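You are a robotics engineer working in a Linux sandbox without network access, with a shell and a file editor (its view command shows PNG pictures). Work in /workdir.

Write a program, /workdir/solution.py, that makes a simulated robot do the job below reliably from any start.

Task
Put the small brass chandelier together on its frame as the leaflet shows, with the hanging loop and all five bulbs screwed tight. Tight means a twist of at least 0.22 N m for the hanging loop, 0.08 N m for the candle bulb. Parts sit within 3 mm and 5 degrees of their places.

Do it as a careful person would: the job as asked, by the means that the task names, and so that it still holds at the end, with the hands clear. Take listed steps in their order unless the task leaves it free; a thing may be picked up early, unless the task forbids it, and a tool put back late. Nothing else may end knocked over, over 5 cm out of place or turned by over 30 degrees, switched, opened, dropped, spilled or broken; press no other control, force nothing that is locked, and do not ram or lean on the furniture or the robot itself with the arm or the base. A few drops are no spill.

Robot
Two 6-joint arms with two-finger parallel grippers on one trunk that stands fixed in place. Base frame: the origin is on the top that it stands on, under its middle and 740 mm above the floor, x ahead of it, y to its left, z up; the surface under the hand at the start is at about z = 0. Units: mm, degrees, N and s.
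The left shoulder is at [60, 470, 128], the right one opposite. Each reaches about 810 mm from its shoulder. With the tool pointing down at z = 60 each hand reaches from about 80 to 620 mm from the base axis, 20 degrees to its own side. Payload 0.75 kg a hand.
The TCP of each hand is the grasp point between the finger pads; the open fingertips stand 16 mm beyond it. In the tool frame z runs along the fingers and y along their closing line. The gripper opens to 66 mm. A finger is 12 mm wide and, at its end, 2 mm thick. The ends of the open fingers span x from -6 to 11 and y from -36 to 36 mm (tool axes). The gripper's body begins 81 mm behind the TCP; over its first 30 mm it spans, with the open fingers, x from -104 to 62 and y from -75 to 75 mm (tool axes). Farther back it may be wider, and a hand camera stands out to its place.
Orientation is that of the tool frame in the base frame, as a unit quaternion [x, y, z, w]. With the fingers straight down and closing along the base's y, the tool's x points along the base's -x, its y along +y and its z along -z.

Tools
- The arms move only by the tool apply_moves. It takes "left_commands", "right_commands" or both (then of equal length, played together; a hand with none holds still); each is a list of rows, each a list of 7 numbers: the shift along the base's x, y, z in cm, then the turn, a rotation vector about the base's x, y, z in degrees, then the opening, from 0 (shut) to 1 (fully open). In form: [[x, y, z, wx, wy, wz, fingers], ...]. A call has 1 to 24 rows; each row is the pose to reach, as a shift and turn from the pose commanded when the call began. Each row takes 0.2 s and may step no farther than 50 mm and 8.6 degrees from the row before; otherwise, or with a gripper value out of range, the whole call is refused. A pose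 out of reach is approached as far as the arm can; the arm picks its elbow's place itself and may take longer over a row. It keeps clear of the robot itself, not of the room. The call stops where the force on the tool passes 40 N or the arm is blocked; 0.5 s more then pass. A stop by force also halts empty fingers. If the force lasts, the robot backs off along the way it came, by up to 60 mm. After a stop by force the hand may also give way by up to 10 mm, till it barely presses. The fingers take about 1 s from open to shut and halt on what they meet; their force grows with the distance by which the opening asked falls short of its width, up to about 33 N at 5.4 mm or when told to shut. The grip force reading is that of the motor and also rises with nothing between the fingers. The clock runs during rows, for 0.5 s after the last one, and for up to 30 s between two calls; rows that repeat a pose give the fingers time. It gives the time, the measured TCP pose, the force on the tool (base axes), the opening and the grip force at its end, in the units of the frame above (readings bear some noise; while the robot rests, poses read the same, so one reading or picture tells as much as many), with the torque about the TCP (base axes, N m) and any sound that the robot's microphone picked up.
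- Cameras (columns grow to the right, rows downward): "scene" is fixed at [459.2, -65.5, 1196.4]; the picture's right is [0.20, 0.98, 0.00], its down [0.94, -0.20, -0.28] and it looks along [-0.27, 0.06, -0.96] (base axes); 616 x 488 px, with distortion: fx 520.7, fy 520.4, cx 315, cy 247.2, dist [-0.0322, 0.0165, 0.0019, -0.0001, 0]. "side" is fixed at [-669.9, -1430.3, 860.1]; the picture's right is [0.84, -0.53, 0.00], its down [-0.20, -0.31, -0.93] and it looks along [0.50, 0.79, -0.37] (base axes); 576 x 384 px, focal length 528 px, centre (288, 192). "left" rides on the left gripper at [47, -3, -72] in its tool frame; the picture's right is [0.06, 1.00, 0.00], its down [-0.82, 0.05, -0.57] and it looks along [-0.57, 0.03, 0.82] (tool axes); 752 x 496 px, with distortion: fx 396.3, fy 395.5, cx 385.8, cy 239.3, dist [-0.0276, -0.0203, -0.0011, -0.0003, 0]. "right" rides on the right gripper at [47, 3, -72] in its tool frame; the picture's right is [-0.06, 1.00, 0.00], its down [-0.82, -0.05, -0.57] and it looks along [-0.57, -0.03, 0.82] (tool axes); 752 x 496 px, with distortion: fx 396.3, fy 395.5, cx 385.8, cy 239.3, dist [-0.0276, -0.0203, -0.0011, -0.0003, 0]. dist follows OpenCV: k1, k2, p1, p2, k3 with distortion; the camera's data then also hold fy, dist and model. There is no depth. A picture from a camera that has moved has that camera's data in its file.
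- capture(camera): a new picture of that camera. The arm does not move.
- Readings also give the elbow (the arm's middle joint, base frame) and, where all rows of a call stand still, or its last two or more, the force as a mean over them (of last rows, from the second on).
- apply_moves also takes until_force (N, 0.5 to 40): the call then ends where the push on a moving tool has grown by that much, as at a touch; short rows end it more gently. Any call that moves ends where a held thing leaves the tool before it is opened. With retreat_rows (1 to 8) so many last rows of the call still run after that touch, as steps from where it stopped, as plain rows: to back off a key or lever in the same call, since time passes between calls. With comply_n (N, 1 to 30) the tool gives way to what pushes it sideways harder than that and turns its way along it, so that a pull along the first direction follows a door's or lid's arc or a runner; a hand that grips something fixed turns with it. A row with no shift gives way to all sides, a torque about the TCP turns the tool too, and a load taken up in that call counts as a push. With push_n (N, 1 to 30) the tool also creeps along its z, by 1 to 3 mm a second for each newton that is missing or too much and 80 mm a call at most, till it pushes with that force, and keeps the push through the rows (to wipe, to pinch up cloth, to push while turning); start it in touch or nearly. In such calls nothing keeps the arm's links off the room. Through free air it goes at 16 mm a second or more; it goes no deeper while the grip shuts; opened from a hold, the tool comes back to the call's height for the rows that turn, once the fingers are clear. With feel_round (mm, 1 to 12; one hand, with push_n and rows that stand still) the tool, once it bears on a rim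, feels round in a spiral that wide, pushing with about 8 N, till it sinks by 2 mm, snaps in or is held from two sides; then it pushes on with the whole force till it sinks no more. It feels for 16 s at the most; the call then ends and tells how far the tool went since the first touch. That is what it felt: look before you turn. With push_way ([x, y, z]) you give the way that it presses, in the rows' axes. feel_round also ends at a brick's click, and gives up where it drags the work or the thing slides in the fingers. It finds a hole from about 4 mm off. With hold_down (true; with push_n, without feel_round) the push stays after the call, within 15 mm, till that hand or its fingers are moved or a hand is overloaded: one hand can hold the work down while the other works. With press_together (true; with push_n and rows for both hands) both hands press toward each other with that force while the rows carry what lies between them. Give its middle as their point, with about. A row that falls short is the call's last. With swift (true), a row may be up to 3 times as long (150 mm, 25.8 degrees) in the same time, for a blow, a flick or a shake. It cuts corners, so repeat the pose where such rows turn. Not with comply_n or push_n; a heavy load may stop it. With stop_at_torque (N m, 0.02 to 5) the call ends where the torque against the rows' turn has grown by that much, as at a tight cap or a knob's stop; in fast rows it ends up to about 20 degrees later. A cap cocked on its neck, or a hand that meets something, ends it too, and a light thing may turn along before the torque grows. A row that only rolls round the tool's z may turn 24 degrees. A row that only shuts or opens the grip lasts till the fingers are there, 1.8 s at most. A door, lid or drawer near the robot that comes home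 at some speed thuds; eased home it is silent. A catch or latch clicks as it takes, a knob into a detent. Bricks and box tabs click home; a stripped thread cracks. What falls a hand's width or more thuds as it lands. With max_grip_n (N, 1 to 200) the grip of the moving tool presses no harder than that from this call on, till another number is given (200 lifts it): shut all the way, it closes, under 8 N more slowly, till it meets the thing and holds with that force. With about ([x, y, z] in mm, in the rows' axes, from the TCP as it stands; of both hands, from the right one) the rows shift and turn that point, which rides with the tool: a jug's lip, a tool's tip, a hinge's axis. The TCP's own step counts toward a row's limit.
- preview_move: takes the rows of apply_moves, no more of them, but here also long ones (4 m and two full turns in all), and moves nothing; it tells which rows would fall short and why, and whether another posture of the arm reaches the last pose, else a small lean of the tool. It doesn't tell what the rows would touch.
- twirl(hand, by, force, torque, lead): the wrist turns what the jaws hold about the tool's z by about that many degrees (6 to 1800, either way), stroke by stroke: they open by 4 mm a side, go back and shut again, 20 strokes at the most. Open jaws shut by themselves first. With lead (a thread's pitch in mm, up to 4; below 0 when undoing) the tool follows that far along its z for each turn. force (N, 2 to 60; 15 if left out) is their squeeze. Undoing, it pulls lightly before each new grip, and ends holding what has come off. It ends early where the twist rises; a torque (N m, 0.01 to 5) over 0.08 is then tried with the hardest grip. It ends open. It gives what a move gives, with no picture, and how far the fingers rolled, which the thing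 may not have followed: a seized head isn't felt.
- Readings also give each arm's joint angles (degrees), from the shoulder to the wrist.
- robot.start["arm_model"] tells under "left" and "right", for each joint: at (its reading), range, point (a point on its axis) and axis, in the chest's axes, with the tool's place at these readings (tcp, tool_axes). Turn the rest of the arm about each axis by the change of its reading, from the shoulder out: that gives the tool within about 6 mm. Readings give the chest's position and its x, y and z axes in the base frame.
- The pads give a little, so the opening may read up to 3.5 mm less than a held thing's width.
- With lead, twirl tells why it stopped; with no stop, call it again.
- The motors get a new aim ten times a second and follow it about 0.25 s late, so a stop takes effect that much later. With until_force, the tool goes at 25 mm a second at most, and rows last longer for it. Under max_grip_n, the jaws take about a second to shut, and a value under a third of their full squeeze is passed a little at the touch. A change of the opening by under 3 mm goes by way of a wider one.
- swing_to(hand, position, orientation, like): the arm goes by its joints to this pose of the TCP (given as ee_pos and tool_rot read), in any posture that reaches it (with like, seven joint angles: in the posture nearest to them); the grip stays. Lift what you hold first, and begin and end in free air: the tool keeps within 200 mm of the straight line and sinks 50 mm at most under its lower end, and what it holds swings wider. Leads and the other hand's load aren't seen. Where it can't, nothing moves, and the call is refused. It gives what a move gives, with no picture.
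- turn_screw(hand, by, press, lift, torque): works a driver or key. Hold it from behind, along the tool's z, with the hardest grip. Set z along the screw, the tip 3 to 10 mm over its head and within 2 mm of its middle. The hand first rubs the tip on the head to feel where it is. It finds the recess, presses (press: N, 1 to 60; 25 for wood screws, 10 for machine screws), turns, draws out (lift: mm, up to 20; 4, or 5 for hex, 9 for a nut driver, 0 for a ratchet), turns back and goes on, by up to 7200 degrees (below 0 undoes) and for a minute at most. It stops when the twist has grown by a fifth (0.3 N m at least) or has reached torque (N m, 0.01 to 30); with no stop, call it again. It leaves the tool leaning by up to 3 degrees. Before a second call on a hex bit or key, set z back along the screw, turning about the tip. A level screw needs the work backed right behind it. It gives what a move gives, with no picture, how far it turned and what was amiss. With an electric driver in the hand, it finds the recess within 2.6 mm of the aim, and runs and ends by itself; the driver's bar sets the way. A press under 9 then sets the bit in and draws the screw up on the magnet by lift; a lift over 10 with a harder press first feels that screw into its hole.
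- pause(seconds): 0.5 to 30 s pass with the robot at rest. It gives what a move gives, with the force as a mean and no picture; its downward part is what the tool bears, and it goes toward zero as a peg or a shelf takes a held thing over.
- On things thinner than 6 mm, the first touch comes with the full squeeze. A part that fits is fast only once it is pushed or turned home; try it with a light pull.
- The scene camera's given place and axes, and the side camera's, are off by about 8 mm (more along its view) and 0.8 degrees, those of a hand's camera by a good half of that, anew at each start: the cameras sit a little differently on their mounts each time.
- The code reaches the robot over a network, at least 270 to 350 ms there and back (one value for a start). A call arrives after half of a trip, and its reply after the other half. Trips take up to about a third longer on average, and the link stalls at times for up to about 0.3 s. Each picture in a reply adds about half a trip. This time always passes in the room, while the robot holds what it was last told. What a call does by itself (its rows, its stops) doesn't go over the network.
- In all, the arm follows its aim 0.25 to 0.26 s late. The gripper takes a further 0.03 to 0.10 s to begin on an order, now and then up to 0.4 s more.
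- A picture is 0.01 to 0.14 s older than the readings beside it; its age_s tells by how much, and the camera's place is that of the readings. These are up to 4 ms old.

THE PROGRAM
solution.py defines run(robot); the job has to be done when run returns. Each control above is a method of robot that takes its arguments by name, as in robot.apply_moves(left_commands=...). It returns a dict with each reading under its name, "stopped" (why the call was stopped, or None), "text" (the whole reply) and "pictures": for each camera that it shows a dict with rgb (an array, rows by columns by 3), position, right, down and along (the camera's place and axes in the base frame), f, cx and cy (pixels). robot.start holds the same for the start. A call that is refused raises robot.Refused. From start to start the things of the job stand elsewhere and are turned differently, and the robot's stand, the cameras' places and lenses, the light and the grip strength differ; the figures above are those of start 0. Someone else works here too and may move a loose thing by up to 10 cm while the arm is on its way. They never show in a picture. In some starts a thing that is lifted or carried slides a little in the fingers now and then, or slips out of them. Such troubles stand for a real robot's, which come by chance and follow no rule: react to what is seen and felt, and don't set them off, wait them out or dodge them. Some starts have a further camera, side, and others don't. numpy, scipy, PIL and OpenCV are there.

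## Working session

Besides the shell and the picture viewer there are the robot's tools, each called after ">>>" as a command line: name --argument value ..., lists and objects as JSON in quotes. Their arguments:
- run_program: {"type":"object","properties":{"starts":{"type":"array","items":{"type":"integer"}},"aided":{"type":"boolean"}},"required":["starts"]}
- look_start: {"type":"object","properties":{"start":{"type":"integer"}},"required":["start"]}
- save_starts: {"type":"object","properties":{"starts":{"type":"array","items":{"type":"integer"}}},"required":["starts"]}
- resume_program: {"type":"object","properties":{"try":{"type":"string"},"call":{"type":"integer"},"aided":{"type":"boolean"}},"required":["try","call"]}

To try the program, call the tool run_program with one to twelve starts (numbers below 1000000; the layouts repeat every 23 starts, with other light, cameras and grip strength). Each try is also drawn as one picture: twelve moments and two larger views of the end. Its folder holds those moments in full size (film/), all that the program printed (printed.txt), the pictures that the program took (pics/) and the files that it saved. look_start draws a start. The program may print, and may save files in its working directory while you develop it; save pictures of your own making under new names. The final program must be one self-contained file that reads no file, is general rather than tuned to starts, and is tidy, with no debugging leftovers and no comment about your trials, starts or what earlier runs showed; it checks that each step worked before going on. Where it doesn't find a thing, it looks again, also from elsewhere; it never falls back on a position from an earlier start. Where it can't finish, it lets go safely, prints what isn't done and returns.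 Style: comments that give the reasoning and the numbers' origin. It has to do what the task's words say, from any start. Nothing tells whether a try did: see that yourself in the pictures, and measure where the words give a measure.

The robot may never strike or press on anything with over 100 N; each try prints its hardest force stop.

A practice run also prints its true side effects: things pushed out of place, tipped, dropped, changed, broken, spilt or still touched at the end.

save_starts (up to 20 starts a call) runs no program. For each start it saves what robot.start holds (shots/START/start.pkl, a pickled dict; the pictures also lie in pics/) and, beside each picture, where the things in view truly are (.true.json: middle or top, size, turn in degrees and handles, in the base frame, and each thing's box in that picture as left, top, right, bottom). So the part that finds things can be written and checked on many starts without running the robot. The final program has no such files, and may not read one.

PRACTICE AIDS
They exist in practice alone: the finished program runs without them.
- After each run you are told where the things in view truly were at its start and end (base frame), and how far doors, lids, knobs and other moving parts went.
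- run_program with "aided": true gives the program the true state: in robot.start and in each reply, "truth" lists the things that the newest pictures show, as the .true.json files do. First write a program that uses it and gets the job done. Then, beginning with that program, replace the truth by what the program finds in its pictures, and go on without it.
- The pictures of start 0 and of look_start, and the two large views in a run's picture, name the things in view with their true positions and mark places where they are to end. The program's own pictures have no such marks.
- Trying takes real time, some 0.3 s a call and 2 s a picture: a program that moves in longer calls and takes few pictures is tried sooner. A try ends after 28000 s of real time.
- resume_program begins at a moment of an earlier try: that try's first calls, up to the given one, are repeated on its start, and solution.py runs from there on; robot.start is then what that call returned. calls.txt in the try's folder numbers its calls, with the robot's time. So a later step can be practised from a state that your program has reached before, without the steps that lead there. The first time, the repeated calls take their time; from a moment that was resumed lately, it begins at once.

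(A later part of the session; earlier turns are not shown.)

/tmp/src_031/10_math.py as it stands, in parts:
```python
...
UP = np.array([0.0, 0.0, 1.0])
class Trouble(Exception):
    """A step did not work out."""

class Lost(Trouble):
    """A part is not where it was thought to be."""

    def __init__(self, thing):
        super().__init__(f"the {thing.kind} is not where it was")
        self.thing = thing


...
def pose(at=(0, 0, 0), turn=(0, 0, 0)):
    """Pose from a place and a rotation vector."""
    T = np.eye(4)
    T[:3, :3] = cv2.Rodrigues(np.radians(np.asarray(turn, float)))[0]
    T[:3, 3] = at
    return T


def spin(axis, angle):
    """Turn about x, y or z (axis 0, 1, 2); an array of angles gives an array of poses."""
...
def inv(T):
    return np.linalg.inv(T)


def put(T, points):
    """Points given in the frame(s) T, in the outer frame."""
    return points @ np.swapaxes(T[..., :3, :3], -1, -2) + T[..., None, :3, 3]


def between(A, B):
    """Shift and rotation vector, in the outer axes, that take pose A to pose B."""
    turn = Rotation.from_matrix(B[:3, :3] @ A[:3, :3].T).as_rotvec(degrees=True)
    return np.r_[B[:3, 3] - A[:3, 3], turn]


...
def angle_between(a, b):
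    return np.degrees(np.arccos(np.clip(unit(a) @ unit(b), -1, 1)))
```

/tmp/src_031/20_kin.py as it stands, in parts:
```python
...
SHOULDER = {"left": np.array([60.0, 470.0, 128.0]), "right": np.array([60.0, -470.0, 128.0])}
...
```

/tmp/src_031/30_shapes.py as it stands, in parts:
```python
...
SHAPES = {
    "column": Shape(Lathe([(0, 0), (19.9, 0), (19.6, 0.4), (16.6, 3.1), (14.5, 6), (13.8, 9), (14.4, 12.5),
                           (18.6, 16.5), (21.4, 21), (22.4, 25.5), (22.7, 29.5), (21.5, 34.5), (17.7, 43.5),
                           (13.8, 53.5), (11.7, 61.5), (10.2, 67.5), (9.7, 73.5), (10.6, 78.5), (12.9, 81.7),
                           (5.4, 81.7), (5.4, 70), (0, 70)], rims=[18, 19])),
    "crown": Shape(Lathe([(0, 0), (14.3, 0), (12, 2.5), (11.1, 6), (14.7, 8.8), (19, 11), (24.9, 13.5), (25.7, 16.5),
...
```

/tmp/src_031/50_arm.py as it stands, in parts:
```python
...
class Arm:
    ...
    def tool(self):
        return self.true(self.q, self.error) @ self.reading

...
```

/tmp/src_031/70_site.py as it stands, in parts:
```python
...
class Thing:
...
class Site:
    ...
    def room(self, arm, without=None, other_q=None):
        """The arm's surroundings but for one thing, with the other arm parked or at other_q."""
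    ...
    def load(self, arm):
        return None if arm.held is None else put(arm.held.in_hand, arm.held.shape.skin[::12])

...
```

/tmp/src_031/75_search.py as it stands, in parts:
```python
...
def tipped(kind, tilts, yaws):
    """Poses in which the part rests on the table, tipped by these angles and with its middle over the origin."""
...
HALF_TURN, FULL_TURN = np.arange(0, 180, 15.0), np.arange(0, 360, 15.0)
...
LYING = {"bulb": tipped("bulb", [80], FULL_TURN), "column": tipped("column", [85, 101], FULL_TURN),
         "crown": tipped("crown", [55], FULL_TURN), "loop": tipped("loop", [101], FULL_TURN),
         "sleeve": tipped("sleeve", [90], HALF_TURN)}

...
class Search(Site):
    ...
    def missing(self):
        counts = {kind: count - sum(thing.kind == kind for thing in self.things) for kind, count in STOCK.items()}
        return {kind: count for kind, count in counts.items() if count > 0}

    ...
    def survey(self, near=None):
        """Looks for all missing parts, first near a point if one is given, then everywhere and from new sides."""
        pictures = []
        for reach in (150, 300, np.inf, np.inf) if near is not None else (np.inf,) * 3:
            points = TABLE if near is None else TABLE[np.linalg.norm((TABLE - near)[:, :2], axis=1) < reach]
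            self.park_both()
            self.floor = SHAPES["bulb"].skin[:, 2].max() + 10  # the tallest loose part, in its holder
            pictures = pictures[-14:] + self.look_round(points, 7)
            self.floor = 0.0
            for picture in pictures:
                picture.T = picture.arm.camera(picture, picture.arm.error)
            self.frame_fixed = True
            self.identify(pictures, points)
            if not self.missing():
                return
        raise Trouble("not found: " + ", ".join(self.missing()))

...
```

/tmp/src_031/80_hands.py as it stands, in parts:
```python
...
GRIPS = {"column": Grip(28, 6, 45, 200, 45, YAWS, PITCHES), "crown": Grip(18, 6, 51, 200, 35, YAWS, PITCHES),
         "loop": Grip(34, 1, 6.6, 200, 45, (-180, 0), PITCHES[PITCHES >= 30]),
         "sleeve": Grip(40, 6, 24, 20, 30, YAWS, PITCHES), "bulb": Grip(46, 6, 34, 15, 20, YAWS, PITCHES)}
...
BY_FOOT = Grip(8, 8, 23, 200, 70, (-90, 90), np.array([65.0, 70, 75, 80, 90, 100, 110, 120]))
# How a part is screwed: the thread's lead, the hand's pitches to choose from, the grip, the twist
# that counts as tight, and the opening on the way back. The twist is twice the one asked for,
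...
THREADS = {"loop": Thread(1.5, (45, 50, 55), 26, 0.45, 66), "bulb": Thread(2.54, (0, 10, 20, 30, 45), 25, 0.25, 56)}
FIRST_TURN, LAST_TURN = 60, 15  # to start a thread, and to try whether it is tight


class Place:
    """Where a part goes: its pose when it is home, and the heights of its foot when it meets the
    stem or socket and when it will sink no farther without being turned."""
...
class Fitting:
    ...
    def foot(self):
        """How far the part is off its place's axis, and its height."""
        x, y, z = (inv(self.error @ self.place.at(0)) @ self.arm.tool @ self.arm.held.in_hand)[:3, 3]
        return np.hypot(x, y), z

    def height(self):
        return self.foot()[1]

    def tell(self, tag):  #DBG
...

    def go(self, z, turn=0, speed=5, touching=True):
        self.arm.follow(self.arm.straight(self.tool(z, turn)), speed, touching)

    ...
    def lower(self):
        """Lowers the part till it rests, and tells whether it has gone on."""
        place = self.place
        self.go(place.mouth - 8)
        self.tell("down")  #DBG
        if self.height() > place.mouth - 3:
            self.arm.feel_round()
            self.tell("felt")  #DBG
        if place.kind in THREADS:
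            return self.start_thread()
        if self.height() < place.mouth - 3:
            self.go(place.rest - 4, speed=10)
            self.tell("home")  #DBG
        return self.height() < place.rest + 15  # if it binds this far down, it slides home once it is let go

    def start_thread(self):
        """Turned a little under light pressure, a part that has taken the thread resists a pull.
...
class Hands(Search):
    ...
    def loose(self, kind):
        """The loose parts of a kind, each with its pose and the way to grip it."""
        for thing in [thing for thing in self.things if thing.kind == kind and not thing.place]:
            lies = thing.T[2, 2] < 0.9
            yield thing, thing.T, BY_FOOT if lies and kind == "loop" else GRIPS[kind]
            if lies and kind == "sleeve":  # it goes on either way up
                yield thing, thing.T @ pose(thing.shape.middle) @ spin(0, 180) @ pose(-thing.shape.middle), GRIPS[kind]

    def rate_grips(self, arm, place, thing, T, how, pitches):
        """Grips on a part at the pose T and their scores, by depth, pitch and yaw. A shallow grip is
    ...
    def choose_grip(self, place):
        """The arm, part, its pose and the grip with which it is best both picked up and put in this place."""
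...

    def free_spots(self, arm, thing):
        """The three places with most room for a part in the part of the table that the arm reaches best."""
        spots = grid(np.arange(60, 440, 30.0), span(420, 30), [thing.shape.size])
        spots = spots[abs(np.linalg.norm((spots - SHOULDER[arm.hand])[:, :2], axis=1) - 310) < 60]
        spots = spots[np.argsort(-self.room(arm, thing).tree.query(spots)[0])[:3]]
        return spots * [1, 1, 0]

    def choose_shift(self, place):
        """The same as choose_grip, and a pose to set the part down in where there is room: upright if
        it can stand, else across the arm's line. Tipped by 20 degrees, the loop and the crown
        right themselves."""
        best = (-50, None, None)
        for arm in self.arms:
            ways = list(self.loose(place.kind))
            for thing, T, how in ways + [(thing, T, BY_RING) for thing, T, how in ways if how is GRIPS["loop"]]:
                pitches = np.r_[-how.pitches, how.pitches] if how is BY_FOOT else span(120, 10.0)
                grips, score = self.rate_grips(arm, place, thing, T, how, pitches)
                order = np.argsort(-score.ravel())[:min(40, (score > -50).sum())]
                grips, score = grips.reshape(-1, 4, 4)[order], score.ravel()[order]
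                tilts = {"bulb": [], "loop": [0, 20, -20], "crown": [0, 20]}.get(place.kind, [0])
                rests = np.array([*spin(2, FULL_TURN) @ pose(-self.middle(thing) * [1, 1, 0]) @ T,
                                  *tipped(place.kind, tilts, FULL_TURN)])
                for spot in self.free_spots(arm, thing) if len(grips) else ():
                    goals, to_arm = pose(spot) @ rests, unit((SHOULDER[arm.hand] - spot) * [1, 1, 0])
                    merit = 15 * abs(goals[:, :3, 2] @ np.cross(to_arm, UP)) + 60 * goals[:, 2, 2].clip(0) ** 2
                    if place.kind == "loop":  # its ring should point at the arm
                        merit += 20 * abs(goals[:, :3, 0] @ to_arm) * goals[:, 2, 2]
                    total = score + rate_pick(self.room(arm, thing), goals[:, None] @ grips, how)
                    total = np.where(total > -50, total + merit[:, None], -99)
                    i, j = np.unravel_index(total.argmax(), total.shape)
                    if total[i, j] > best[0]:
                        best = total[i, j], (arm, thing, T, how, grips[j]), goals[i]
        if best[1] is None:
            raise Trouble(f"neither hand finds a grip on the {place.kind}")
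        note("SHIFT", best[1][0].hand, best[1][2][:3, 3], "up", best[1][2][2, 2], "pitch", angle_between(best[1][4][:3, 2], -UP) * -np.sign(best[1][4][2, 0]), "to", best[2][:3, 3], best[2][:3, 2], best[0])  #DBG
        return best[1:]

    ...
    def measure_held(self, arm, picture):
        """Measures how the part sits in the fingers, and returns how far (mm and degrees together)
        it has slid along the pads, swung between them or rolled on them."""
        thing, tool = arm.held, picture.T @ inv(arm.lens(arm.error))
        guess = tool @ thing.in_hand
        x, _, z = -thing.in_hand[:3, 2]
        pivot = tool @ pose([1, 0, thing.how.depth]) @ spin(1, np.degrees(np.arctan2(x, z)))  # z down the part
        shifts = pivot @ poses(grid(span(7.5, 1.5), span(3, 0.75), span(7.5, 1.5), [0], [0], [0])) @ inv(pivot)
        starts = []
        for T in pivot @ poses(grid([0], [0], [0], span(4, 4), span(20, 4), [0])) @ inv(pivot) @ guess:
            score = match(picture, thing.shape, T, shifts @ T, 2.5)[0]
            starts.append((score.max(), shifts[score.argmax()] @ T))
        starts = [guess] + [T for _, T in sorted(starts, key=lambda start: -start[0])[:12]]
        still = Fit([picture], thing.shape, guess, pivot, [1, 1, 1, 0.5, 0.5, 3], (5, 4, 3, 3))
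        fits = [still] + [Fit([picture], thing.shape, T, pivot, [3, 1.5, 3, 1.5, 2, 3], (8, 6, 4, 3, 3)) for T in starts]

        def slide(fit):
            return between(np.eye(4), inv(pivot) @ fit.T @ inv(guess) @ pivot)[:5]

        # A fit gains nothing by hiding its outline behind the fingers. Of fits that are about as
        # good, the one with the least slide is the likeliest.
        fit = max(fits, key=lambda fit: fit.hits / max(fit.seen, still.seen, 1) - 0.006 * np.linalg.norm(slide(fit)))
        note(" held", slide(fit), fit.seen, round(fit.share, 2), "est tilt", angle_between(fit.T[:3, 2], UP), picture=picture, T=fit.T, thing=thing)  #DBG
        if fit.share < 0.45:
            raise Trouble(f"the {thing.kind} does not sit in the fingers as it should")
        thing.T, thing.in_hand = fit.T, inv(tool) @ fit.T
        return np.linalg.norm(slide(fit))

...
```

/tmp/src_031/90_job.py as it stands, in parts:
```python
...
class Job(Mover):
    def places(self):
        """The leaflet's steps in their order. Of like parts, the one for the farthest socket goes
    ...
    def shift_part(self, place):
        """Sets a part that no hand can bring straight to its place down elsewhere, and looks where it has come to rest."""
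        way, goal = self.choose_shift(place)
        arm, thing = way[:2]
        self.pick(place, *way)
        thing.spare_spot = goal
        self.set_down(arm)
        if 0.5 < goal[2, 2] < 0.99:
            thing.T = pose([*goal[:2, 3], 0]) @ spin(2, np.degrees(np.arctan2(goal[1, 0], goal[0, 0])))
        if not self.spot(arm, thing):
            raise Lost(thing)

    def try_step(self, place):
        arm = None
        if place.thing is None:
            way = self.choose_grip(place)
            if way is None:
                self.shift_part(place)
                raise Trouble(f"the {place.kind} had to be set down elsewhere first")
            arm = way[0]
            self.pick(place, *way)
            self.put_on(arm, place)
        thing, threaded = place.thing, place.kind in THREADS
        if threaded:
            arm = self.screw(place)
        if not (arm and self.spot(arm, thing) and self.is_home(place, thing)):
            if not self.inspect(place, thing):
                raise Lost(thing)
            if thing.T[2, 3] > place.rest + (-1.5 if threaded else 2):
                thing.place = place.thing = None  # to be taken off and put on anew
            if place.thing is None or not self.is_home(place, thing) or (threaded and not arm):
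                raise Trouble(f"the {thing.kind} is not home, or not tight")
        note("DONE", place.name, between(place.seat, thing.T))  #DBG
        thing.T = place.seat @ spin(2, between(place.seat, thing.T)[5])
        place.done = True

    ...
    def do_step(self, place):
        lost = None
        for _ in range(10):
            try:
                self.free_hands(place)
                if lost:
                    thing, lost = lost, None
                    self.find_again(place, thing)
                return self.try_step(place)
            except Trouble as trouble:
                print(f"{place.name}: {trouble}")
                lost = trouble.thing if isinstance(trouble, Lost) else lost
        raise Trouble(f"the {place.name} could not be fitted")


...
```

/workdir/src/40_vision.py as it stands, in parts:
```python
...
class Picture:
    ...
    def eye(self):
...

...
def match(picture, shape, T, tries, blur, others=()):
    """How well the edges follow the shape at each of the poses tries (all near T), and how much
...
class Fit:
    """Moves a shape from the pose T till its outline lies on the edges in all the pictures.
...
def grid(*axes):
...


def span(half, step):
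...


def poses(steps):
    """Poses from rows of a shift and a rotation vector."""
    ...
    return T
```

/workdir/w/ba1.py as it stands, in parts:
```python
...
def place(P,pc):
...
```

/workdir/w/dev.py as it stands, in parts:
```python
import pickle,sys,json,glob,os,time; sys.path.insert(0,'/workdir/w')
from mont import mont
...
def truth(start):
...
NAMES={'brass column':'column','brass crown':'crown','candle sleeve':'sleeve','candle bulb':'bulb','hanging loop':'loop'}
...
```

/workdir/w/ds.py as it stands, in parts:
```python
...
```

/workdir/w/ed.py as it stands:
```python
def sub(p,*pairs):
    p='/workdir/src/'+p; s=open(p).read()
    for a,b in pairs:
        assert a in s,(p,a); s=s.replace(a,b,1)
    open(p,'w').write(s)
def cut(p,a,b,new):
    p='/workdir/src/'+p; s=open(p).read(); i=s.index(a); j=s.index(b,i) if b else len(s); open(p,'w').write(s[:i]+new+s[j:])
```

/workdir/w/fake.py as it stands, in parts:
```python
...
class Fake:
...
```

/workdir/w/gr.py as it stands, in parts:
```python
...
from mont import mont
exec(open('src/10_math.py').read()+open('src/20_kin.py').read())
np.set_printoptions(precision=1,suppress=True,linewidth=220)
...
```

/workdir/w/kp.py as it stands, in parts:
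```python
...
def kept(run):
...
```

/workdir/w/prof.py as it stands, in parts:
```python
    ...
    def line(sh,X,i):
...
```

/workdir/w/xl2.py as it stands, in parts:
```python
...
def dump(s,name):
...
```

View /tmp/a.png

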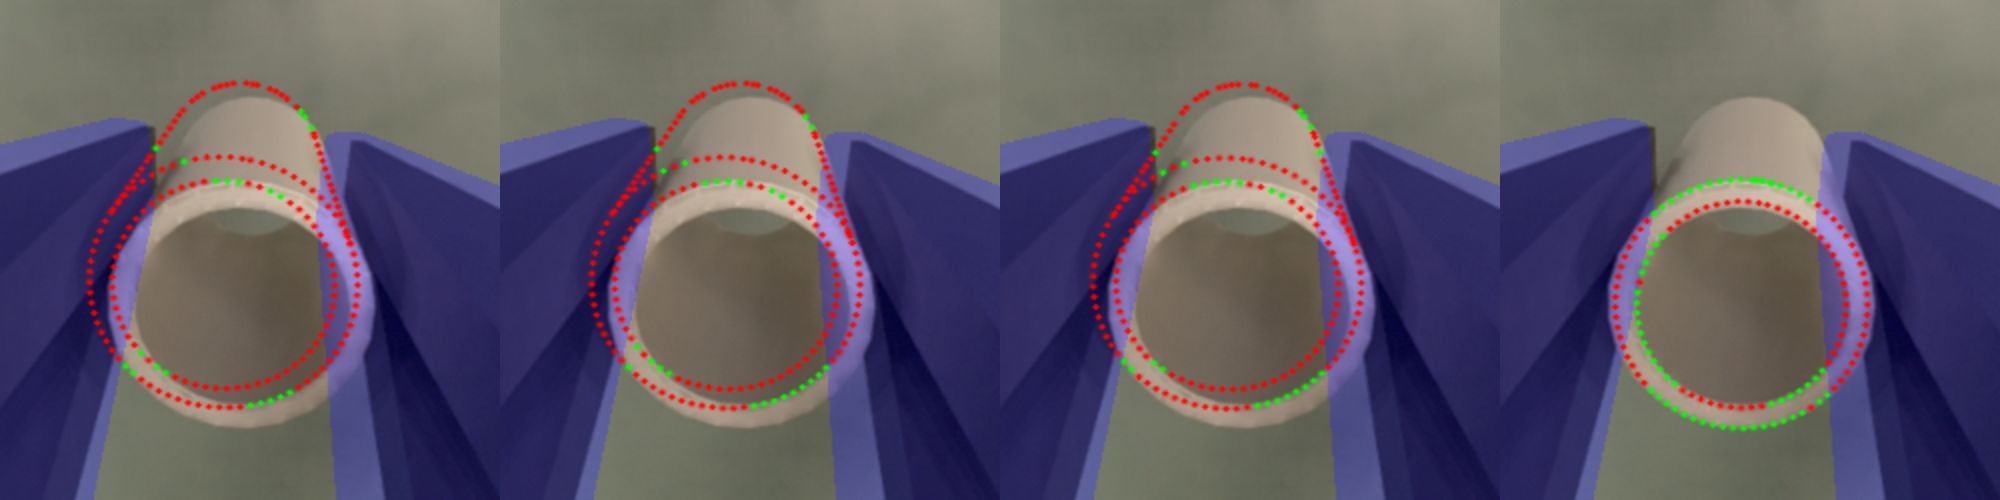

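```bash
cd /workdir/w; export OMP_NUM_THREADS=1; cat > /tmp/h6.py <<'E'
import sys,re; sys.path.insert(0,'/workdir/w')
from kp import *
# collects in-hand pictures with a trusted pose
OUT=[]
for run in sys.argv[1:]:
    K,get=kept(run); txt=open(f'/workdir/runs/{run}/printed.txt').read()
    for k,d in enumerate(K):
        if not d['tag'].startswith(' held'): continue
        m=re.search(r'\[k%d\] est-truth \[([^\]]*)\] tilt (\d+)'%k,txt)
        if not m: continue
        e=np.array(m[1].split(),float); p,d=get(k); T=d['fit']
        ih=inv(d['tool'])@T; x,_,z=-ih[:3,2]; pitch=np.degrees(np.arctan2(x,z))
        if run=='031_start5' and k in(40,41):
            pv=d['tool']@pose([1,0,6])@spin(1,pitch-12.9*0); T=pv@pose([5.1,0,-3.3],[0,12.9,0])@inv(pv)@T
            f=max([Fit([p],SHAPES['sleeve'],pv@pose([a,0,b])@inv(pv)@T,pv,[3,1.5,3,1.5,2,3],(8,6,4,3,3)) for a in span(2,1) for b in span(2,1)],key=lambda f:f.hits); T=f.T; print(k,f.hits,f.seen,angle_between(T[:3,2],UP))
        elif abs(e[2]+.9)>2.2 or abs(angle_between(T[:3,2],UP)-int(m[2]))>3: print('skip',run,k,d['kind'],e,m[2],angle_between(T[:3,2],UP)); continue
        OUT.append((run,k,d['kind'],T,pitch))
pickle.dump(OUT,open('/tmp/held.pkl','wb')); print(len(OUT))
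from collections import Counter; print(Counter((o[2],int(round(o[4]/20)*20)) for o in OUT))
E
python3 /tmp/h6.py 030_start{12,13,15,2,7,9} 031_start{12,13,15,3,4,5}
```

```text
skip 030_start13 2 column [-0.7  2.4 44.2] 1 1.0034736087511185
skip 030_start15 16 loop [ 1.3 -4.9 -0.9] 8 19.100895938833467
skip 030_start2 63 bulb [ 4.4 -4.2 -6.9] 5 4.455741472689524
skip 030_start2 64 bulb [ 6.2 -3.7 -6.8] 6 0.18312623471356484
skip 030_start2 66 bulb [ 5.2 -2.9 -3.8] 4 3.198861170855024
skip 030_start7 23 sleeve [-3.6  1.5 -1.4] 5 1.9395811386885697
skip 030_start9 84 bulb [ 1.7  4.7 -4.5] 3 4.594876916550545
skip 030_start9 85 bulb [ 3.2  4.3 -3.3] 3 1.4211688455039306
skip 031_start13 8 crown [ 79.3 -28.6  54.5] 176 6.146692863634018
skip 031_start15 46 sleeve [ 0.6 -3.7 -2.5] 1 4.751664344781266
skip 031_start3 29 sleeve [-4.2  0.1 -1.3] 0 3.2694648624826828
skip 031_start4 17 loop [-5.5  0.   0.4] 19 14.45625654989298
40 72 110 0.7613531727028476
41 87 111 12.866789850860293
232
Counter({('sleeve', 40): 56, ('bulb', 20): 52, ('column', 40): 23, ('crown', 40): 22, ('bulb', 40): 20, ('loop', 40): 18, ('sleeve', 20): 17, ('sleeve', 60): 9, ('sleeve', -20): 5, ('bulb', 60): 4, ('loop', 20): 3, ('column', 20): 1, ('loop', -20): 1, ('loop', 60): 1})
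```

```bash
cd /workdir/w; export OMP_NUM_THREADS=1; cat > /tmp/h7.py <<'E'
import sys,re; sys.path.insert(0,'/workdir/w')
from kp import *
H=pickle.load(open('/tmp/held.pkl','rb')); part=int(sys.argv[1]); G={}; OUT=[]
def cands(p,shape,guess,pivot,blur,step,turns,half=7.5):
    shifts=pivot@poses(grid(span(half,step),span(3,0.75),span(half,step),[0],[0],[0]))@inv(pivot); starts=[]
    for T in pivot@poses(turns)@inv(pivot)@guess:
        s=match(p,shape,T,shifts@T,blur)[0]; starts.append((s.max(),shifts[s.argmax()]@T))
    return [T for _,T in sorted(starts,key=lambda x:-x[0])]
for i,(run,k,kind,T,pitch) in enumerate(H):
    if i%2!=part: continue
    if run not in G: G[run]=kept(run)[1]
    p,d=G[run](k); tool=d['tool']; shape=SHAPES[kind]; rng=np.random.default_rng(i)
    for t in range(2):
        x,_,z=-(inv(tool)@T)[:3,2]; pivot=tool@pose([1,0,GRIPS[kind].depth])@spin(1,np.degrees(np.arctan2(x,z)))
        pert=rng.uniform(-1,1,6)*([2.5,2.5,2.5,1.5,1.5,0] if t==0 else [6,1,6,0,15,0])
        g=pivot@pose(pert[:3],pert[3:])@inv(pivot)@T
        x,_,z=-(inv(tool)@g)[:3,2]; pivot=tool@pose([1,0,GRIPS[kind].depth])@spin(1,np.degrees(np.arctan2(x,z)))
        turns=grid([0],[0],[0],span(4,4),span(20,4),[0]); t1=grid([0],[0],[0],[0],span(20,4),[0])
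        S=dict(still=[None],guess=[g],fine=cands(p,shape,g,pivot,2.5,.75,np.zeros((1,6)),3.75),b25=cands(p,shape,g,pivot,2.5,1.5,turns)[:12],b4=cands(p,shape,g,pivot,4,1.5,turns)[:12],b4flat=cands(p,shape,g,pivot,4,1.5,t1),b25flat=cands(p,shape,g,pivot,2.5,1.,t1))
        R={}
        for n,L in S.items():
            R[n]=[]
            for U in L:
                f=Fit([p],shape,g,pivot,[1,1,1,.5,.5,3],(5,4,3,3)) if U is None else Fit([p],shape,U,pivot,[3,1.5,3,1.5,2,3],(8,6,4,3,3))
                sl=between(np.eye(4),inv(pivot)@f.T@inv(g)@pivot)[:5]; e=(inv(T)@f.T)
                R[n].append((f.hits,f.seen,np.linalg.norm(sl),np.hypot(*e[:2,3]),abs(e[2,3]),angle_between(e[:3,2],UP)))
        OUT.append((run,k,kind,t,pitch,R))
pickle.dump(OUT,open(f'/tmp/h7_{part}.pkl','wb'))
E
time (python3 /tmp/h7.py 0 & python3 /tmp/h7.py 1; wait)
cat > /tmp/h8.py <<'E'
import pickle,numpy as np
O=pickle.load(open('/tmp/h7_0.pkl','rb'))+pickle.load(open('/tmp/h7_1.pkl','rb'))
def ev(names,c=0.006,show=False,f=None):
    res={}
    for run,k,kind,t,pitch,R in O:
        F=np.vstack([R[n] for n in ['still',*names]]); s=F[:,0]/np.maximum(F[:,1],max(F[0,1],1))-c*F[:,2] if f is None else f(F)
        b=F[s.argmax()]; bad=b[3]>2.5 or b[4]>2.5 or b[5]>3.5; res.setdefault((kind[:2],t),[]).append(bad)
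        if show and bad: print('   ',run,k,kind,t,round(pitch),b.round(1).tolist())
    print(names,c,' '.join(f'{k[0]}{k[1]}:{sum(v)}' for k,v in sorted(res.items())),'=',sum(map(sum,res.values())),len(O))
if __name__=='__main__':
  for names in (['guess','b25'],['fine','b25'],['guess','b4'],['fine','b4'],['fine','b4flat'],['fine','b25flat'],['guess','fine','b4','b25','b4flat','b25flat']):
    for c in (0.003,0.006,.012): ev(names,c)
E
python3 /tmp/h8.py
```

```text
Still running in the background as job /tmp/bash_jobs.1000/681d9b79a897 (pid 7703).
```

```bash
cat /tmp/bash_jobs.1000/681d9b79a897/stdout
```

```text
['guess', 'b25'] 0.003 bu0:1 bu1:0 co0:0 co1:0 cr0:0 cr1:0 lo0:3 lo1:10 sl0:3 sl1:9 = 26 464
['guess', 'b25'] 0.006 bu0:0 bu1:0 co0:0 co1:0 cr0:0 cr1:0 lo0:3 lo1:10 sl0:3 sl1:8 = 24 464
['guess', 'b25'] 0.012 bu0:0 bu1:0 co0:0 co1:0 cr0:0 cr1:0 lo0:2 lo1:10 sl0:3 sl1:8 = 23 464
['fine', 'b25'] 0.003 bu0:2 bu1:0 co0:0 co1:0 cr0:0 cr1:0 lo0:3 lo1:10 sl0:1 sl1:6 = 22 464
['fine', 'b25'] 0.006 bu0:1 bu1:0 co0:0 co1:0 cr0:0 cr1:0 lo0:3 lo1:10 sl0:1 sl1:7 = 22 464
['fine', 'b25'] 0.012 bu0:1 bu1:0 co0:0 co1:0 cr0:0 cr1:0 lo0:1 lo1:10 sl0:1 sl1:8 = 21 464
['guess', 'b4'] 0.003 bu0:1 bu1:1 co0:0 co1:0 cr0:0 cr1:0 lo0:3 lo1:9 sl0:6 sl1:8 = 28 464
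['guess', 'b4'] 0.006 bu0:0 bu1:0 co0:0 co1:0 cr0:0 cr1:0 lo0:3 lo1:9 sl0:6 sl1:8 = 26 464
['guess', 'b4'] 0.012 bu0:0 bu1:0 co0:0 co1:0 cr0:0 cr1:0 lo0:3 lo1:9 sl0:6 sl1:8 = 26 464
['fine', 'b4'] 0.003 bu0:0 bu1:1 co0:0 co1:0 cr0:0 cr1:0 lo0:2 lo1:10 sl0:2 sl1:6 = 21 464
['fine', 'b4'] 0.006 bu0:0 bu1:0 co0:0 co1:0 cr0:0 cr1:0 lo0:2 lo1:10 sl0:2 sl1:7 = 21 464
['fine', 'b4'] 0.012 bu0:0 bu1:0 co0:0 co1:0 cr0:0 cr1:0 lo0:1 lo1:10 sl0:2 sl1:7 = 20 464
['fine', 'b4flat'] 0.003 bu0:0 bu1:1 co0:0 co1:0 cr0:0 cr1:0 lo0:1 lo1:10 sl0:1 sl1:5 = 18 464
['fine', 'b4flat'] 0.006 bu0:0 bu1:0 co0:0 co1:0 cr0:0 cr1:0 lo0:0 lo1:10 sl0:1 sl1:6 = 17 464
['fine', 'b4flat'] 0.012 bu0:0 bu1:0 co0:0 co1:0 cr0:0 cr1:0 lo0:0 lo1:10 sl0:1 sl1:6 = 17 464
['fine', 'b25flat'] 0.003 bu0:2 bu1:0 co0:0 co1:0 cr0:0 cr1:0 lo0:2 lo1:5 sl0:1 sl1:5 = 15 464
['fine', 'b25flat'] 0.006 bu0:2 bu1:0 co0:0 co1:0 cr0:0 cr1:0 lo0:2 lo1:6 sl0:1 sl1:5 = 16 464
['fine', 'b25flat'] 0.012 bu0:2 bu1:0 co0:0 co1:0 cr0:0 cr1:0 lo0:2 lo1:8 sl0:0 sl1:7 = 19 464
['guess', 'fine', 'b4', 'b25', 'b4flat', 'b25flat'] 0.003 bu0:1 bu1:0 co0:0 co1:0 cr0:0 cr1:0 lo0:3 lo1:6 sl0:2 sl1:5 = 17 464
['guess', 'fine', 'b4', 'b25', 'b4flat', 'b25flat'] 0.006 bu0:1 bu1:0 co0:0 co1:0 cr0:0 cr1:0 lo0:3 lo1:8 sl0:2 sl1:5 = 19 464
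['guess', 'fine', 'b4', 'b25', 'b4flat', 'b25flat'] 0.012 bu0:1 bu1:0 co0:0 co1:0 cr0:0 cr1:0 lo0:2 lo1:7 sl0:1 sl1:6 = 17 464
```

```bash
cd /tmp; python3 -c "
from h8 import *
ev(['guess','b25flat'],0.006); ev(['b25flat'],0.006); ev(['fine','b25flat'],0.006,True)
ev(['fine','b25flat'],0.006,False,lambda F:F[:,0]/np.maximum(F[:,1],np.median(F[:,1]))-0.006*F[:,2])
ev(['fine','b25flat'],0.006,False,lambda F:F[:,0]/(F[:,1]+F[:,1].max())*2-0.006*F[:,2])
ev(['fine','b25flat'],0.006,False,lambda F:F[:,0]/(F[:,1].max())-0.006*F[:,2])
"
```

```text
['guess', 'b25flat'] 0.006 bu0:2 bu1:0 co0:0 co1:0 cr0:0 cr1:0 lo0:3 lo1:6 sl0:1 sl1:6 = 18 464
['b25flat'] 0.006 bu0:3 bu1:0 co0:0 co1:0 cr0:0 cr1:0 lo0:3 lo1:6 sl0:3 sl1:6 = 21 464
    030_start7 14 loop 1 45 [80.0, 95.0, 6.0, 1.6, 0.3, 4.3]
    031_start12 23 sleeve 1 60 [78.0, 86.0, 8.8, 0.3, 0.1, 4.1]
    031_start12 35 sleeve 1 30 [125.0, 155.0, 11.4, 0.1, 0.7, 3.8]
    031_start4 15 loop 1 38 [86.0, 105.0, 9.9, 1.8, 0.3, 5.7]
    031_start4 55 bulb 0 47 [112.0, 155.0, 5.1, 0.6, 0.6, 3.6]
    030_start12 15 loop 1 45 [101.0, 119.0, 5.3, 1.7, 0.3, 4.8]
    030_start13 18 loop 0 45 [74.0, 100.0, 4.9, 1.1, 0.1, 4.0]
    030_start13 18 loop 1 45 [86.0, 111.0, 11.4, 2.2, 0.5, 4.8]
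    030_start13 38 sleeve 0 30 [130.0, 158.0, 3.5, 0.2, 0.5, 3.8]
    030_start13 38 sleeve 1 30 [117.0, 157.0, 5.7, 0.2, 0.4, 3.6]
    030_start2 18 loop 1 50 [100.0, 116.0, 18.9, 0.1, 0.7, 5.2]
    030_start2 50 sleeve 1 30 [132.0, 155.0, 7.3, 0.0, 0.8, 3.9]
    030_start7 15 loop 0 45 [80.0, 98.0, 3.8, 1.1, 0.2, 3.6]
    030_start7 15 loop 1 45 [78.0, 98.0, 12.8, 0.9, 0.1, 3.5]
    031_start12 84 bulb 0 20 [79.0, 130.0, 2.4, 2.0, 2.7, 1.6]
    031_start5 23 sleeve 1 55 [127.0, 175.0, 8.6, 1.1, 1.3, 9.7]
['fine', 'b25flat'] 0.006 bu0:2 bu1:0 co0:0 co1:0 cr0:0 cr1:0 lo0:2 lo1:6 sl0:1 sl1:5 = 16 464
['fine', 'b25flat'] 0.006 bu0:2 bu1:0 co0:0 co1:0 cr0:0 cr1:0 lo0:2 lo1:8 sl0:2 sl1:6 = 20 464
['fine', 'b25flat'] 0.006 bu0:2 bu1:0 co0:0 co1:0 cr0:0 cr1:0 lo0:2 lo1:8 sl0:5 sl1:8 = 25 464
['fine', 'b25flat'] 0.006 bu0:2 bu1:0 co0:0 co1:0 cr0:0 cr1:0 lo0:2 lo1:8 sl0:6 sl1:9 = 27 464
```

```bash
cd /workdir; cat /tmp/t19.py; cat /tmp/t21.py
```

```text
import sys; sys.path.insert(0,'/workdir/w')
from ds import *
import dev; dev.note=lambda *a,**k: print('  ',*[round(x,2) if isinstance(x,float) else x for x in a])
run='029_start2'
s,P,G,d=load(run,1); s.things=[Thing(k,T) for k,T in pickle.load(open(f'/tmp/th_{run}.pkl','rb'))]; s.floor=0
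def pick(place,arm,thing,T,how,grip): thing.T=T; s.th=thing
def pb(arm): s.th.T=s.th.spare_spot
s.pick=pick; s.set_down=pb; s.spot=lambda *a:True
rng=np.random.default_rng(1); PL=s.places()
for pl in [PL[int(i)] for i in sys.argv[2:]]:
    keep=[t for t in s.things]; mine=[t for t in s.things if t.kind==pl.kind]
    for t in mine[1:]: t.place=True
    th=mine[0]; T0=th.T
    for i in range(int(sys.argv[1])):
        while 1:
            xy=rng.uniform([50,-350],[500,400]); th.T=pose([*xy,0])@LYING[pl.kind][rng.integers(len(LYING[pl.kind]))]
            if s.room(s.left,th).tree.query(put(th.T,th.shape.skin[::10]))[0].min()>3: break
        print(pl.kind,xy.round()); t0=time.time()
        try:
            for k in range(3):
                if s.choose_grip(pl): break
                s.shift_part(pl)
            else: print('   !!!! loops')
        except Trouble as e: print('   !!!!',e)
    th.T=T0
import sys; sys.path.insert(0,'/workdir/w')
from fake import *
import dev; dev.note=lambda *a,**k: print('  ',*[round(x,2) if isinstance(x,float) else x for x in a])
st=13
class F2(Fake):
    w=45
    def apply_moves(s,**kw):
        r=Fake.apply_moves(s,**kw)
        for h in HANDS:
            if h+'_commands' in kw and kw[h+'_commands'][-1][6]==0: r[h+'_grip_width']=s.w-1; r[h+'_moment']=[0,0,.5]
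        r['stopped']=None
        return r
R=F2(st); s=Job(R); s.frame=pose([300,10,0]); s.floor=0; s.frame_fixed=True
for t in truth(st):
    k=NAMES.get(t['name'],t['name'].split()[-1]); c=np.array(t['centre']); yaw=t.get('yaw',t.get('turn'))
    if abs(c[1])>540 or k not in SHAPES: continue
    s.things.append(Thing(k,pose([c[0],c[1],8 if k=='bulb' else 0],[0,0,yaw])))
s.spot=lambda a,t:True; s.sight_frame=lambda p:True; s.margin=lambda a:20
mh=s.measure_held
def m(a,p):
    if m.n==0:
        try: mh(a,p)
        except Trouble as e: print(e)
    m.n+=1; return 0
m.n=0; s.measure_held=m
s.is_home=lambda *a:True
PL=s.places()
for pl in PL[:1]:
    R.w=GRIPS[pl.kind].width; s.do_step(pl)
pl=PL[2]; R.w=6.6
w=s.choose_grip(pl); s.pick(pl,*w)
try: s.put_on(w[0],pl)
except Trouble as e: print(e)
s.free_hands(pl)
s.shift_part(pl)
pl.thing=w[1]; w[1].place=pl; w[1].T=pl.seat; s.do_step(pl)
```

```bash
cd /workdir; export OMP_NUM_THREADS=1; python3 - <<'E'
import sys; sys.path.insert(0,'w')
from ed import *
sub('10_math.py',('''class Lost(Trouble):''','''class Stuck(Trouble):
    """Trying the step again would not help."""


class Lost(Trouble):'''))
sub('75_search.py',('''         "crown": tipped("crown", [55], FULL_TURN), "loop": tipped("loop", [101], FULL_TURN),
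         "sleeve": tipped("sleeve", [90], HALF_TURN)}''','''         "crown": np.r_[tipped("crown", [55], FULL_TURN), tipped("crown", [180], [0])],
         "loop": tipped("loop", [101], FULL_TURN), "sleeve": tipped("sleeve", [90], HALF_TURN)}'''),
 ('raise Trouble("not found: "','raise Stuck("not found: "'))
sub('80_hands.py',
('''        shifts = pivot @ poses(grid(span(7.5, 1.5), span(3, 0.75), span(7.5, 1.5), [0], [0], [0])) @ inv(pivot)
        starts = []
        for T in pivot @ poses(grid([0], [0], [0], span(4, 4), span(20, 4), [0])) @ inv(pivot) @ guess:
            score = match(picture, thing.shape, T, shifts @ T, 2.5)[0]
            starts.append((score.max(), shifts[score.argmax()] @ T))
        starts = [guess] + [T for _, T in sorted(starts, key=lambda start: -start[0])[:12]]
''','''        shifts = pivot @ poses(grid(span(8, 1), span(3, 0.75), span(8, 1), [0], [0], [0])) @ inv(pivot)
        starts = [guess] + [shifts[match(picture, thing.shape, T, shifts @ T, 2.5)[0].argmax()] @ T
                            for T in pivot @ spin(1, span(20, 4)) @ inv(pivot) @ guess]
'''),
('''        if place.kind in THREADS:
            return self.start_thread()
        if self.height() < place.mouth - 3:
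            self.go(place.rest - 4, speed=10)
            self.tell("home")  #DBG
        return self.height() < place.rest + 15  # if it binds this far down, it slides home once it is let go
''','''        if place.kind in THREADS:
            return self.foot()[0] < MOST_OFF and self.start_thread()
        if self.height() < place.mouth - 3:
            self.go(place.rest - 4, speed=10)
            self.tell("home")  #DBG
        # If it binds this far down, it slides home once it is let go.
        return self.foot()[0] < MOST_OFF and self.height() < place.rest + 15
'''),
('''FIRST_TURN, LAST_TURN = 60, 15  # to start a thread, and to try whether it is tight
''','''FIRST_TURN, LAST_TURN = 60, 15  # to start a thread, and to try whether it is tight
# With the play of the part and of the pads, a part that is on reads up to 5 mm off its place's axis.
# One that has gone down beside its stem or socket pushes the hand farther aside.
MOST_OFF = 6.5
'''),
('''        """The same as choose_grip, and a pose to set the part down in where there is room: upright if
        it can stand, else across the arm's line. Tipped by 20 degrees, the loop and the crown
        right themselves."""''','''        """The same as choose_grip, and a pose to set the part down in where there is room: as upright
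        as the hand can turn it, and across the arm's line. Tipped by 20 degrees, the loop and the
        crown right themselves; a crown that lies on its head is first put on its side."""'''),
('''else span(120, 10.0)''','''else span(180, 10.0)'''),
('''                order = np.argsort(-score.ravel())[:min(40, (score > -50).sum())]
''','''                order = np.argsort(-score.ravel())[:(score > -50).sum()]
                order = order[::len(order) // 80 + 1]
'''),
('''"crown": [0, 20]}''','''"crown": [0, 20, 55, 75]}'''),
('''+ 60 * goals[:, 2, 2].clip(0) ** 2''','''+ 60 * goals[:, 2, 2] * abs(goals[:, 2, 2])'''),
('''raise Trouble(f"neither hand finds a grip on the {place.kind}")''','''raise Stuck(f"neither hand finds a grip on the {place.kind}")'''),
)
sub('90_job.py',('if 0.5 < goal[2, 2] < 0.99:','if 0.9 < goal[2, 2] < 0.99:'),
('''        arm = None
        if place.thing is None:
''','''        arm = None
        if self.missing():
            self.survey()
        if place.thing is None:
'''),
('''                return self.try_step(place)
            except Trouble as trouble:''','''                return self.try_step(place)
            except Stuck:
                raise
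            except Trouble as trouble:'''))
E
cat > /tmp/t19.py <<'E'
import sys; sys.path.insert(0,'/workdir/w')
from fake import *
import dev; dev.note=lambda *a,**k: print('  ',*[round(x,2) if isinstance(x,float) else x for x in a]) if V else None
V=int(os.environ.get('V',1))
def world(st):
    s=Job(Fake(st)); s.frame=pose([350 if st in(9,12) else 300,10,0]); s.floor=0
    for t in truth(st):
        k=NAMES.get(t['name'],t['name'].split()[-1]); c=np.array(t['centre']); yaw=t.get('yaw',t.get('turn'))
        if abs(c[1])>540 or k not in SHAPES: continue
        T=pose([c[0],c[1],12],[0,0,yaw])@spin(1,90)@pose([0,0,-29]) if t.get('tilt',0)>45 else pose([c[0],c[1],8 if k=='bulb' else 0],[0,0,yaw])
        s.things.append(Thing(k,T))
    return s
if __name__=='__main__':
  rng=np.random.default_rng(int(os.environ.get('SEED',1)))
  for idx in map(int,sys.argv[2:]):
    for i in range(int(sys.argv[1])):
        st=rng.integers(23); s=world(st); PL=s.places(); pl=PL[idx]
        if s.missing(): continue
        for p in PL[:idx]:
            t=next(t for t in s.things if t.kind==p.kind and not t.place); t.place=p; t.T=p.seat
        def pick(place,arm,thing,T,how,grip): thing.T=T; s.th=thing
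        def pb(arm):
            T=s.th.spare_spot; s.th.T=T
            if s.th.kind=='crown' and 0<T[2,2]<.5: s.th.T=pose([*T[:2,3],0])@max(LYING['crown'],key=lambda U:U[:3,2]@T[:3,2])
        s.pick=pick; s.set_down=pb; s.spot=lambda *a:True
        mine=[t for t in s.things if t.kind==pl.kind and not t.place]; th=mine[0]; T0=th.T
        for t in mine[1:]: s.things.remove(t)
        while 1:
            xy=T0[:2,3]+rng.normal(size=2)*60; L=LYING[pl.kind]; th.T=pose([*xy,0])@L[-1 if os.environ.get('UP') else rng.integers(len(L))]
            if s.room(s.left,th).tree.query(put(th.T,th.shape.skin[::10]))[0].min()>3: break
        print(st,pl.kind,xy.round(),end=' ' if not V else '\n'); t0=time.time()
        try:
            for k in range(4):
                if s.choose_grip(pl): print('   ok',k,round(time.time()-t0)); break
                s.shift_part(pl)
            else: print('   !!!! loops')
        except Trouble as e: print('   !!!!',e)
E
UP=1 python3 /tmp/t19.py 8 1
```

```text
10 crown [410. 366.]
   !!!! neither hand finds a grip on the crown
11 crown [266. 387.]
   !!!! neither hand finds a grip on the crown
19 crown [393. 386.]
   !!!! neither hand finds a grip on the crown
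9 crown [495. 259.]
   !!!! neither hand finds a grip on the crown
19 crown [458. 307.]
   !!!! neither hand finds a grip on the crown
17 crown [306. 316.]
   !!!! neither hand finds a grip on the crown
2 crown [335. 318.]
   !!!! neither hand finds a grip on the crown
10 crown [314. 331.]
   !!!! neither hand finds a grip on the crown
```

```bash
cd /workdir; export OMP_NUM_THREADS=1; python3 - <<'E'
import sys; sys.path.insert(0,'w')
from ed import *
sub('80_hands.py',('''+ 60 * goals[:, 2, 2] * abs(goals[:, 2, 2])''','''+ 60 * (1 + goals[:, 2, 2] * abs(goals[:, 2, 2]))'''))
E
UP=1 python3 /tmp/t19.py 3 1; cat > /tmp/t22.py <<'E'
import sys; sys.path.insert(0,'/tmp')
from t19 import *
s=world(10); pl=s.places()[1]; th=next(t for t in s.things if t.kind=='crown'); th.T=pose([330,300,0])@LYING['crown'][-1]; print(th.T)
P=span(180,10.)
for how in (GRIPS['crown'],GRIPS['crown']._replace(height=15),GRIPS['crown']._replace(height=12)):
  g,sc=s.rate_grips(s.left,pl,th,th.T,how,P)
  for d in range(2): print([(int(p),int(x)) for p,x in zip(P,sc[d].max(1)) if x>-50])
E
python3 /tmp/t22.py
```

```text
10 crown [410. 366.]
   !!!! neither hand finds a grip on the crown
11 crown [266. 387.]
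   !!!! neither hand finds a grip on the crown
19 crown [393. 386.]
   !!!! neither hand finds a grip on the crown
[[  1.     0.     0.   330.  ]
 [  0.    -1.    -0.   299.99]
 [  0.     0.    -1.    23.25]
 [  0.     0.     0.     1.  ]]
[]
[]
[]
[(-180, 5), (-170, 4), (140, 5), (150, 5), (160, 5), (170, 5), (180, 5)]
[]
[(-180, 8), (-170, 7), (-160, 7), (-150, 6), (-140, 6), (-130, 5), (140, 8), (150, 8), (160, 8), (170, 8), (180, 8)]
```

```bash
cd /workdir; export OMP_NUM_THREADS=1; python3 - <<'E'
import sys; sys.path.insert(0,'w')
from ed import *
sub('80_hands.py',('''"crown": [0, 20, 55, 75]}''','''"crown": [0, 20, 55, 75, 87]}'''),
('''            lies = thing.T[2, 2] < 0.9
            yield thing, thing.T, BY_FOOT if lies and kind == "loop" else GRIPS[kind]
''','''            lies, on_head = thing.T[2, 2] < 0.9, thing.T[2, 2] < -0.9
            yield thing, thing.T, BY_FOOT if lies and kind == "loop" else BY_RIM if on_head and kind == "crown" else GRIPS[kind]
'''),
('''# How a part is screwed''','''# A crown that lies on its head has its rim 5 mm over the table, so only the fingers' ends can take it.
BY_RIM = GRIPS["crown"]._replace(height=14.5)
# How a part is screwed'''))
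E
UP=1 python3 /tmp/t19.py 6 1
```

```text
10 crown [410. 366.]
   SHIFT left [410.3  365.82  23.25] up -1.0 pitch 150.0 to [395.8  340.05  24.77] [-0.5  -0.86  0.05] 95.52
   GRIP crown left [400.57 348.3   12.56] up 0.57 pitch 35.0 depth 6.0 score 41.68
   ok 1 17
11 crown [266. 387.]
   SHIFT left [265.81 387.32  23.25] up -1.0 pitch -180.0 to [ 90.01 180.    23.25] [ 0. -0. -1.] 17.5
   SHIFT left [ 90.01 180.    23.25] up -1.0 pitch -180.0 to [ 90.01 180.    23.25] [ 0. -0. -1.] 17.5
   SHIFT left [ 90.01 180.    23.25] up -1.0 pitch -180.0 to [ 90.01 180.    23.25] [ 0. -0. -1.] 17.5
   SHIFT left [ 90.01 180.    23.25] up -1.0 pitch -180.0 to [ 90.01 180.    23.25] [ 0. -0. -1.] 17.5
   !!!! loops
19 crown [393. 386.]
   SHIFT left [392.78 385.86  23.25] up -1.0 pitch 140.0 to [365.8  310.05  24.77] [-0.5  -0.86  0.05] 101.59
   GRIP crown left [370.57 318.3   12.56] up 0.57 pitch 40.0 depth 6.0 score 40.89
   ok 1 16
9 crown [495. 259.]
   SHIFT left [494.87 258.64  23.25] up -1.0 pitch -0.0 to [420.   419.99  23.25] [ 0. -0. -1.] 17.5
   SHIFT left [420.   419.99  23.25] up -1.0 pitch 150.0 to [417.   378.79  24.77] [0.26 0.96 0.05] 96.44
   GRIP crown left [414.53 369.59  12.56] up 0.57 pitch 35.0 depth 6.0 score 41.68
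   ok 2 28
19 crown [458. 307.]
   SHIFT left [457.8  306.81  23.25] up -1.0 pitch 150.0 to [365.8  280.05  24.77] [-0.5  -0.86  0.05] 96.45
   GRIP crown left [370.57 288.3   12.56] up 0.57 pitch 45.0 depth 6.0 score 40.16
   ok 1 17
17 crown [306. 316.]
   SHIFT left [306.22 316.07  23.25] up -1.0 pitch 150.0 to [393.   341.21  24.77] [-0.26 -0.96  0.05] 93.0
   GRIP crown left [395.47 350.41  12.56] up 0.57 pitch 35.0 depth 6.0 score 41.68
   ok 1 14
```

```bash
cd /workdir; export OMP_NUM_THREADS=1; python3 - <<'E'
import sys; sys.path.insert(0,'w')
from ed import *
cut('80_hands.py','''    def free_spots(self''','''    def choose_shift''','''    def free_spots(self, arm, thing):
        """Three places, well apart, with most room for a part where the arm reaches best."""
        spots = grid(np.arange(60, 440, 30.0), span(420, 30), [thing.shape.size])
        spots = spots[abs(np.linalg.norm((spots - SHOULDER[arm.hand])[:, :2], axis=1) - 310) < 60]
        space = self.room(arm).tree.query(spots)[0]
        for _ in range(3):
            spot = spots[space.argmax()]
            space = np.minimum(space, np.linalg.norm(spots - spot, axis=1))
            yield spot * [1, 1, 0]

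''')
E
(UP=1 V=0 python3 /tmp/t19.py 12 1 > /tmp/o1.txt & V=0 SEED=2 python3 /tmp/t19.py 6 0 1 2 3 8 > /tmp/o2.txt; wait); cat /tmp/o1.txt; echo; cat /tmp/o2.txt
```

```text
10 crown [410. 366.]    ok 1 20
11 crown [266. 387.]    ok 2 39
19 crown [393. 386.]    ok 1 20
9 crown [495. 259.]    ok 2 33
19 crown [458. 307.]    ok 1 18
17 crown [306. 316.]    ok 1 19
2 crown [335. 318.]    ok 3 54
10 crown [314. 331.]    ok 2 32
0 crown [354. 459.]    ok 2 33
17 crown [376. 182.]    ok 2 30
2 crown [323. 311.]    ok 1 13
16 crown [420. 354.]    ok 1 19

19 column [344. 176.]    ok 0 2
10 column [501. 297.]    ok 0 2
22 column [403. 173.]    ok 0 2
4 column [454. 169.]    ok 0 2
17 column [188. 230.]    ok 0 3
5 column [341. 172.]    ok 0 2
8 crown [312. 398.]    ok 0 4
13 crown [377. 305.]    ok 0 4
22 crown [508. 386.]    ok 0 2
13 crown [253. 190.]    !!!! neither hand finds a grip on the crown
22 crown [469. 328.]    ok 0 2
11 crown [357. 350.]    ok 0 5
13 loop [453. 370.]    ok 0 1
4 loop [343. 580.]    ok 1 3
1 loop [215. 303.]    ok 0 1
14 loop [297. 528.]    ok 0 0
5 loop [299. 503.]    ok 0 0
13 loop [410. 511.]    ok 0 0
10 sleeve [140. 307.]    ok 0 2
4 sleeve [240. 424.]    ok 0 2
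13 sleeve [  4. 279.]    ok 0 2
19 sleeve [ 69. 124.]    ok 0 3
11 sleeve [338. 448.]    ok 0 2
21 sleeve [184. 368.]    ok 0 3
14 bulb [ 401. -193.]    ok 1 9
2 bulb [ 85. -72.]    ok 0 4
10 bulb [ 179. -218.]    ok 0 2
20 bulb [ 313. -221.]    ok 0 1
10 bulb [ 216. -181.]    ok 0 1
19 bulb [ 182. -337.]    ok 1 12
```

```bash
cd /workdir; export OMP_NUM_THREADS=1; python3 /tmp/t21.py 2>&1 | tail -12 | cut -c1-160; python3 w/mk.py
```

```text
      turned [ 0.52 -2.2  -8.52] tilt [-1.54 -0.1 ] F [-0.6 -0.7  0.1] w 5.6
the loop does not go on
    set down [ 0.92 -0.59 -3.68 -0.18 -0.12 -0.13] [-0.6 -0.7  0.1] 5.6
   SHIFT left [401. 438.   0.] up 1.0 pitch 0.0 to [ 59.98 150.02   0.  ] [0. 0. 1.] 183.0
    shut 5.6 [ 1.01 -0.1  -0.07 -0.04 -0.28  0.01]
    set down [ 0.02 -1.2  -3.82 -0.18 -0.    0.  ] [-0.6 -0.7  0.1] 5.6
    stroke 165.0 left 15.0 45
     shut 5.6 [ 0.56  0.24 -0.76  0.07 -0.03  0.08] [ 0.  0. 50.]
     swept 0.0 -134.94 [-2.08 -0.28  0.44 -1.85 -2.11  0.  ] [-0.6 -0.7  0.1] [ 0.  0. 50.] 5.6
      try 3 [ 0.  0. 50.] 5.6 -2.78
      try 6 [ 0.  0. 50.] 5.6 -5.95
   DONE hanging loop [   0.      0.      0.     -0.     -0.   -140.89]
```

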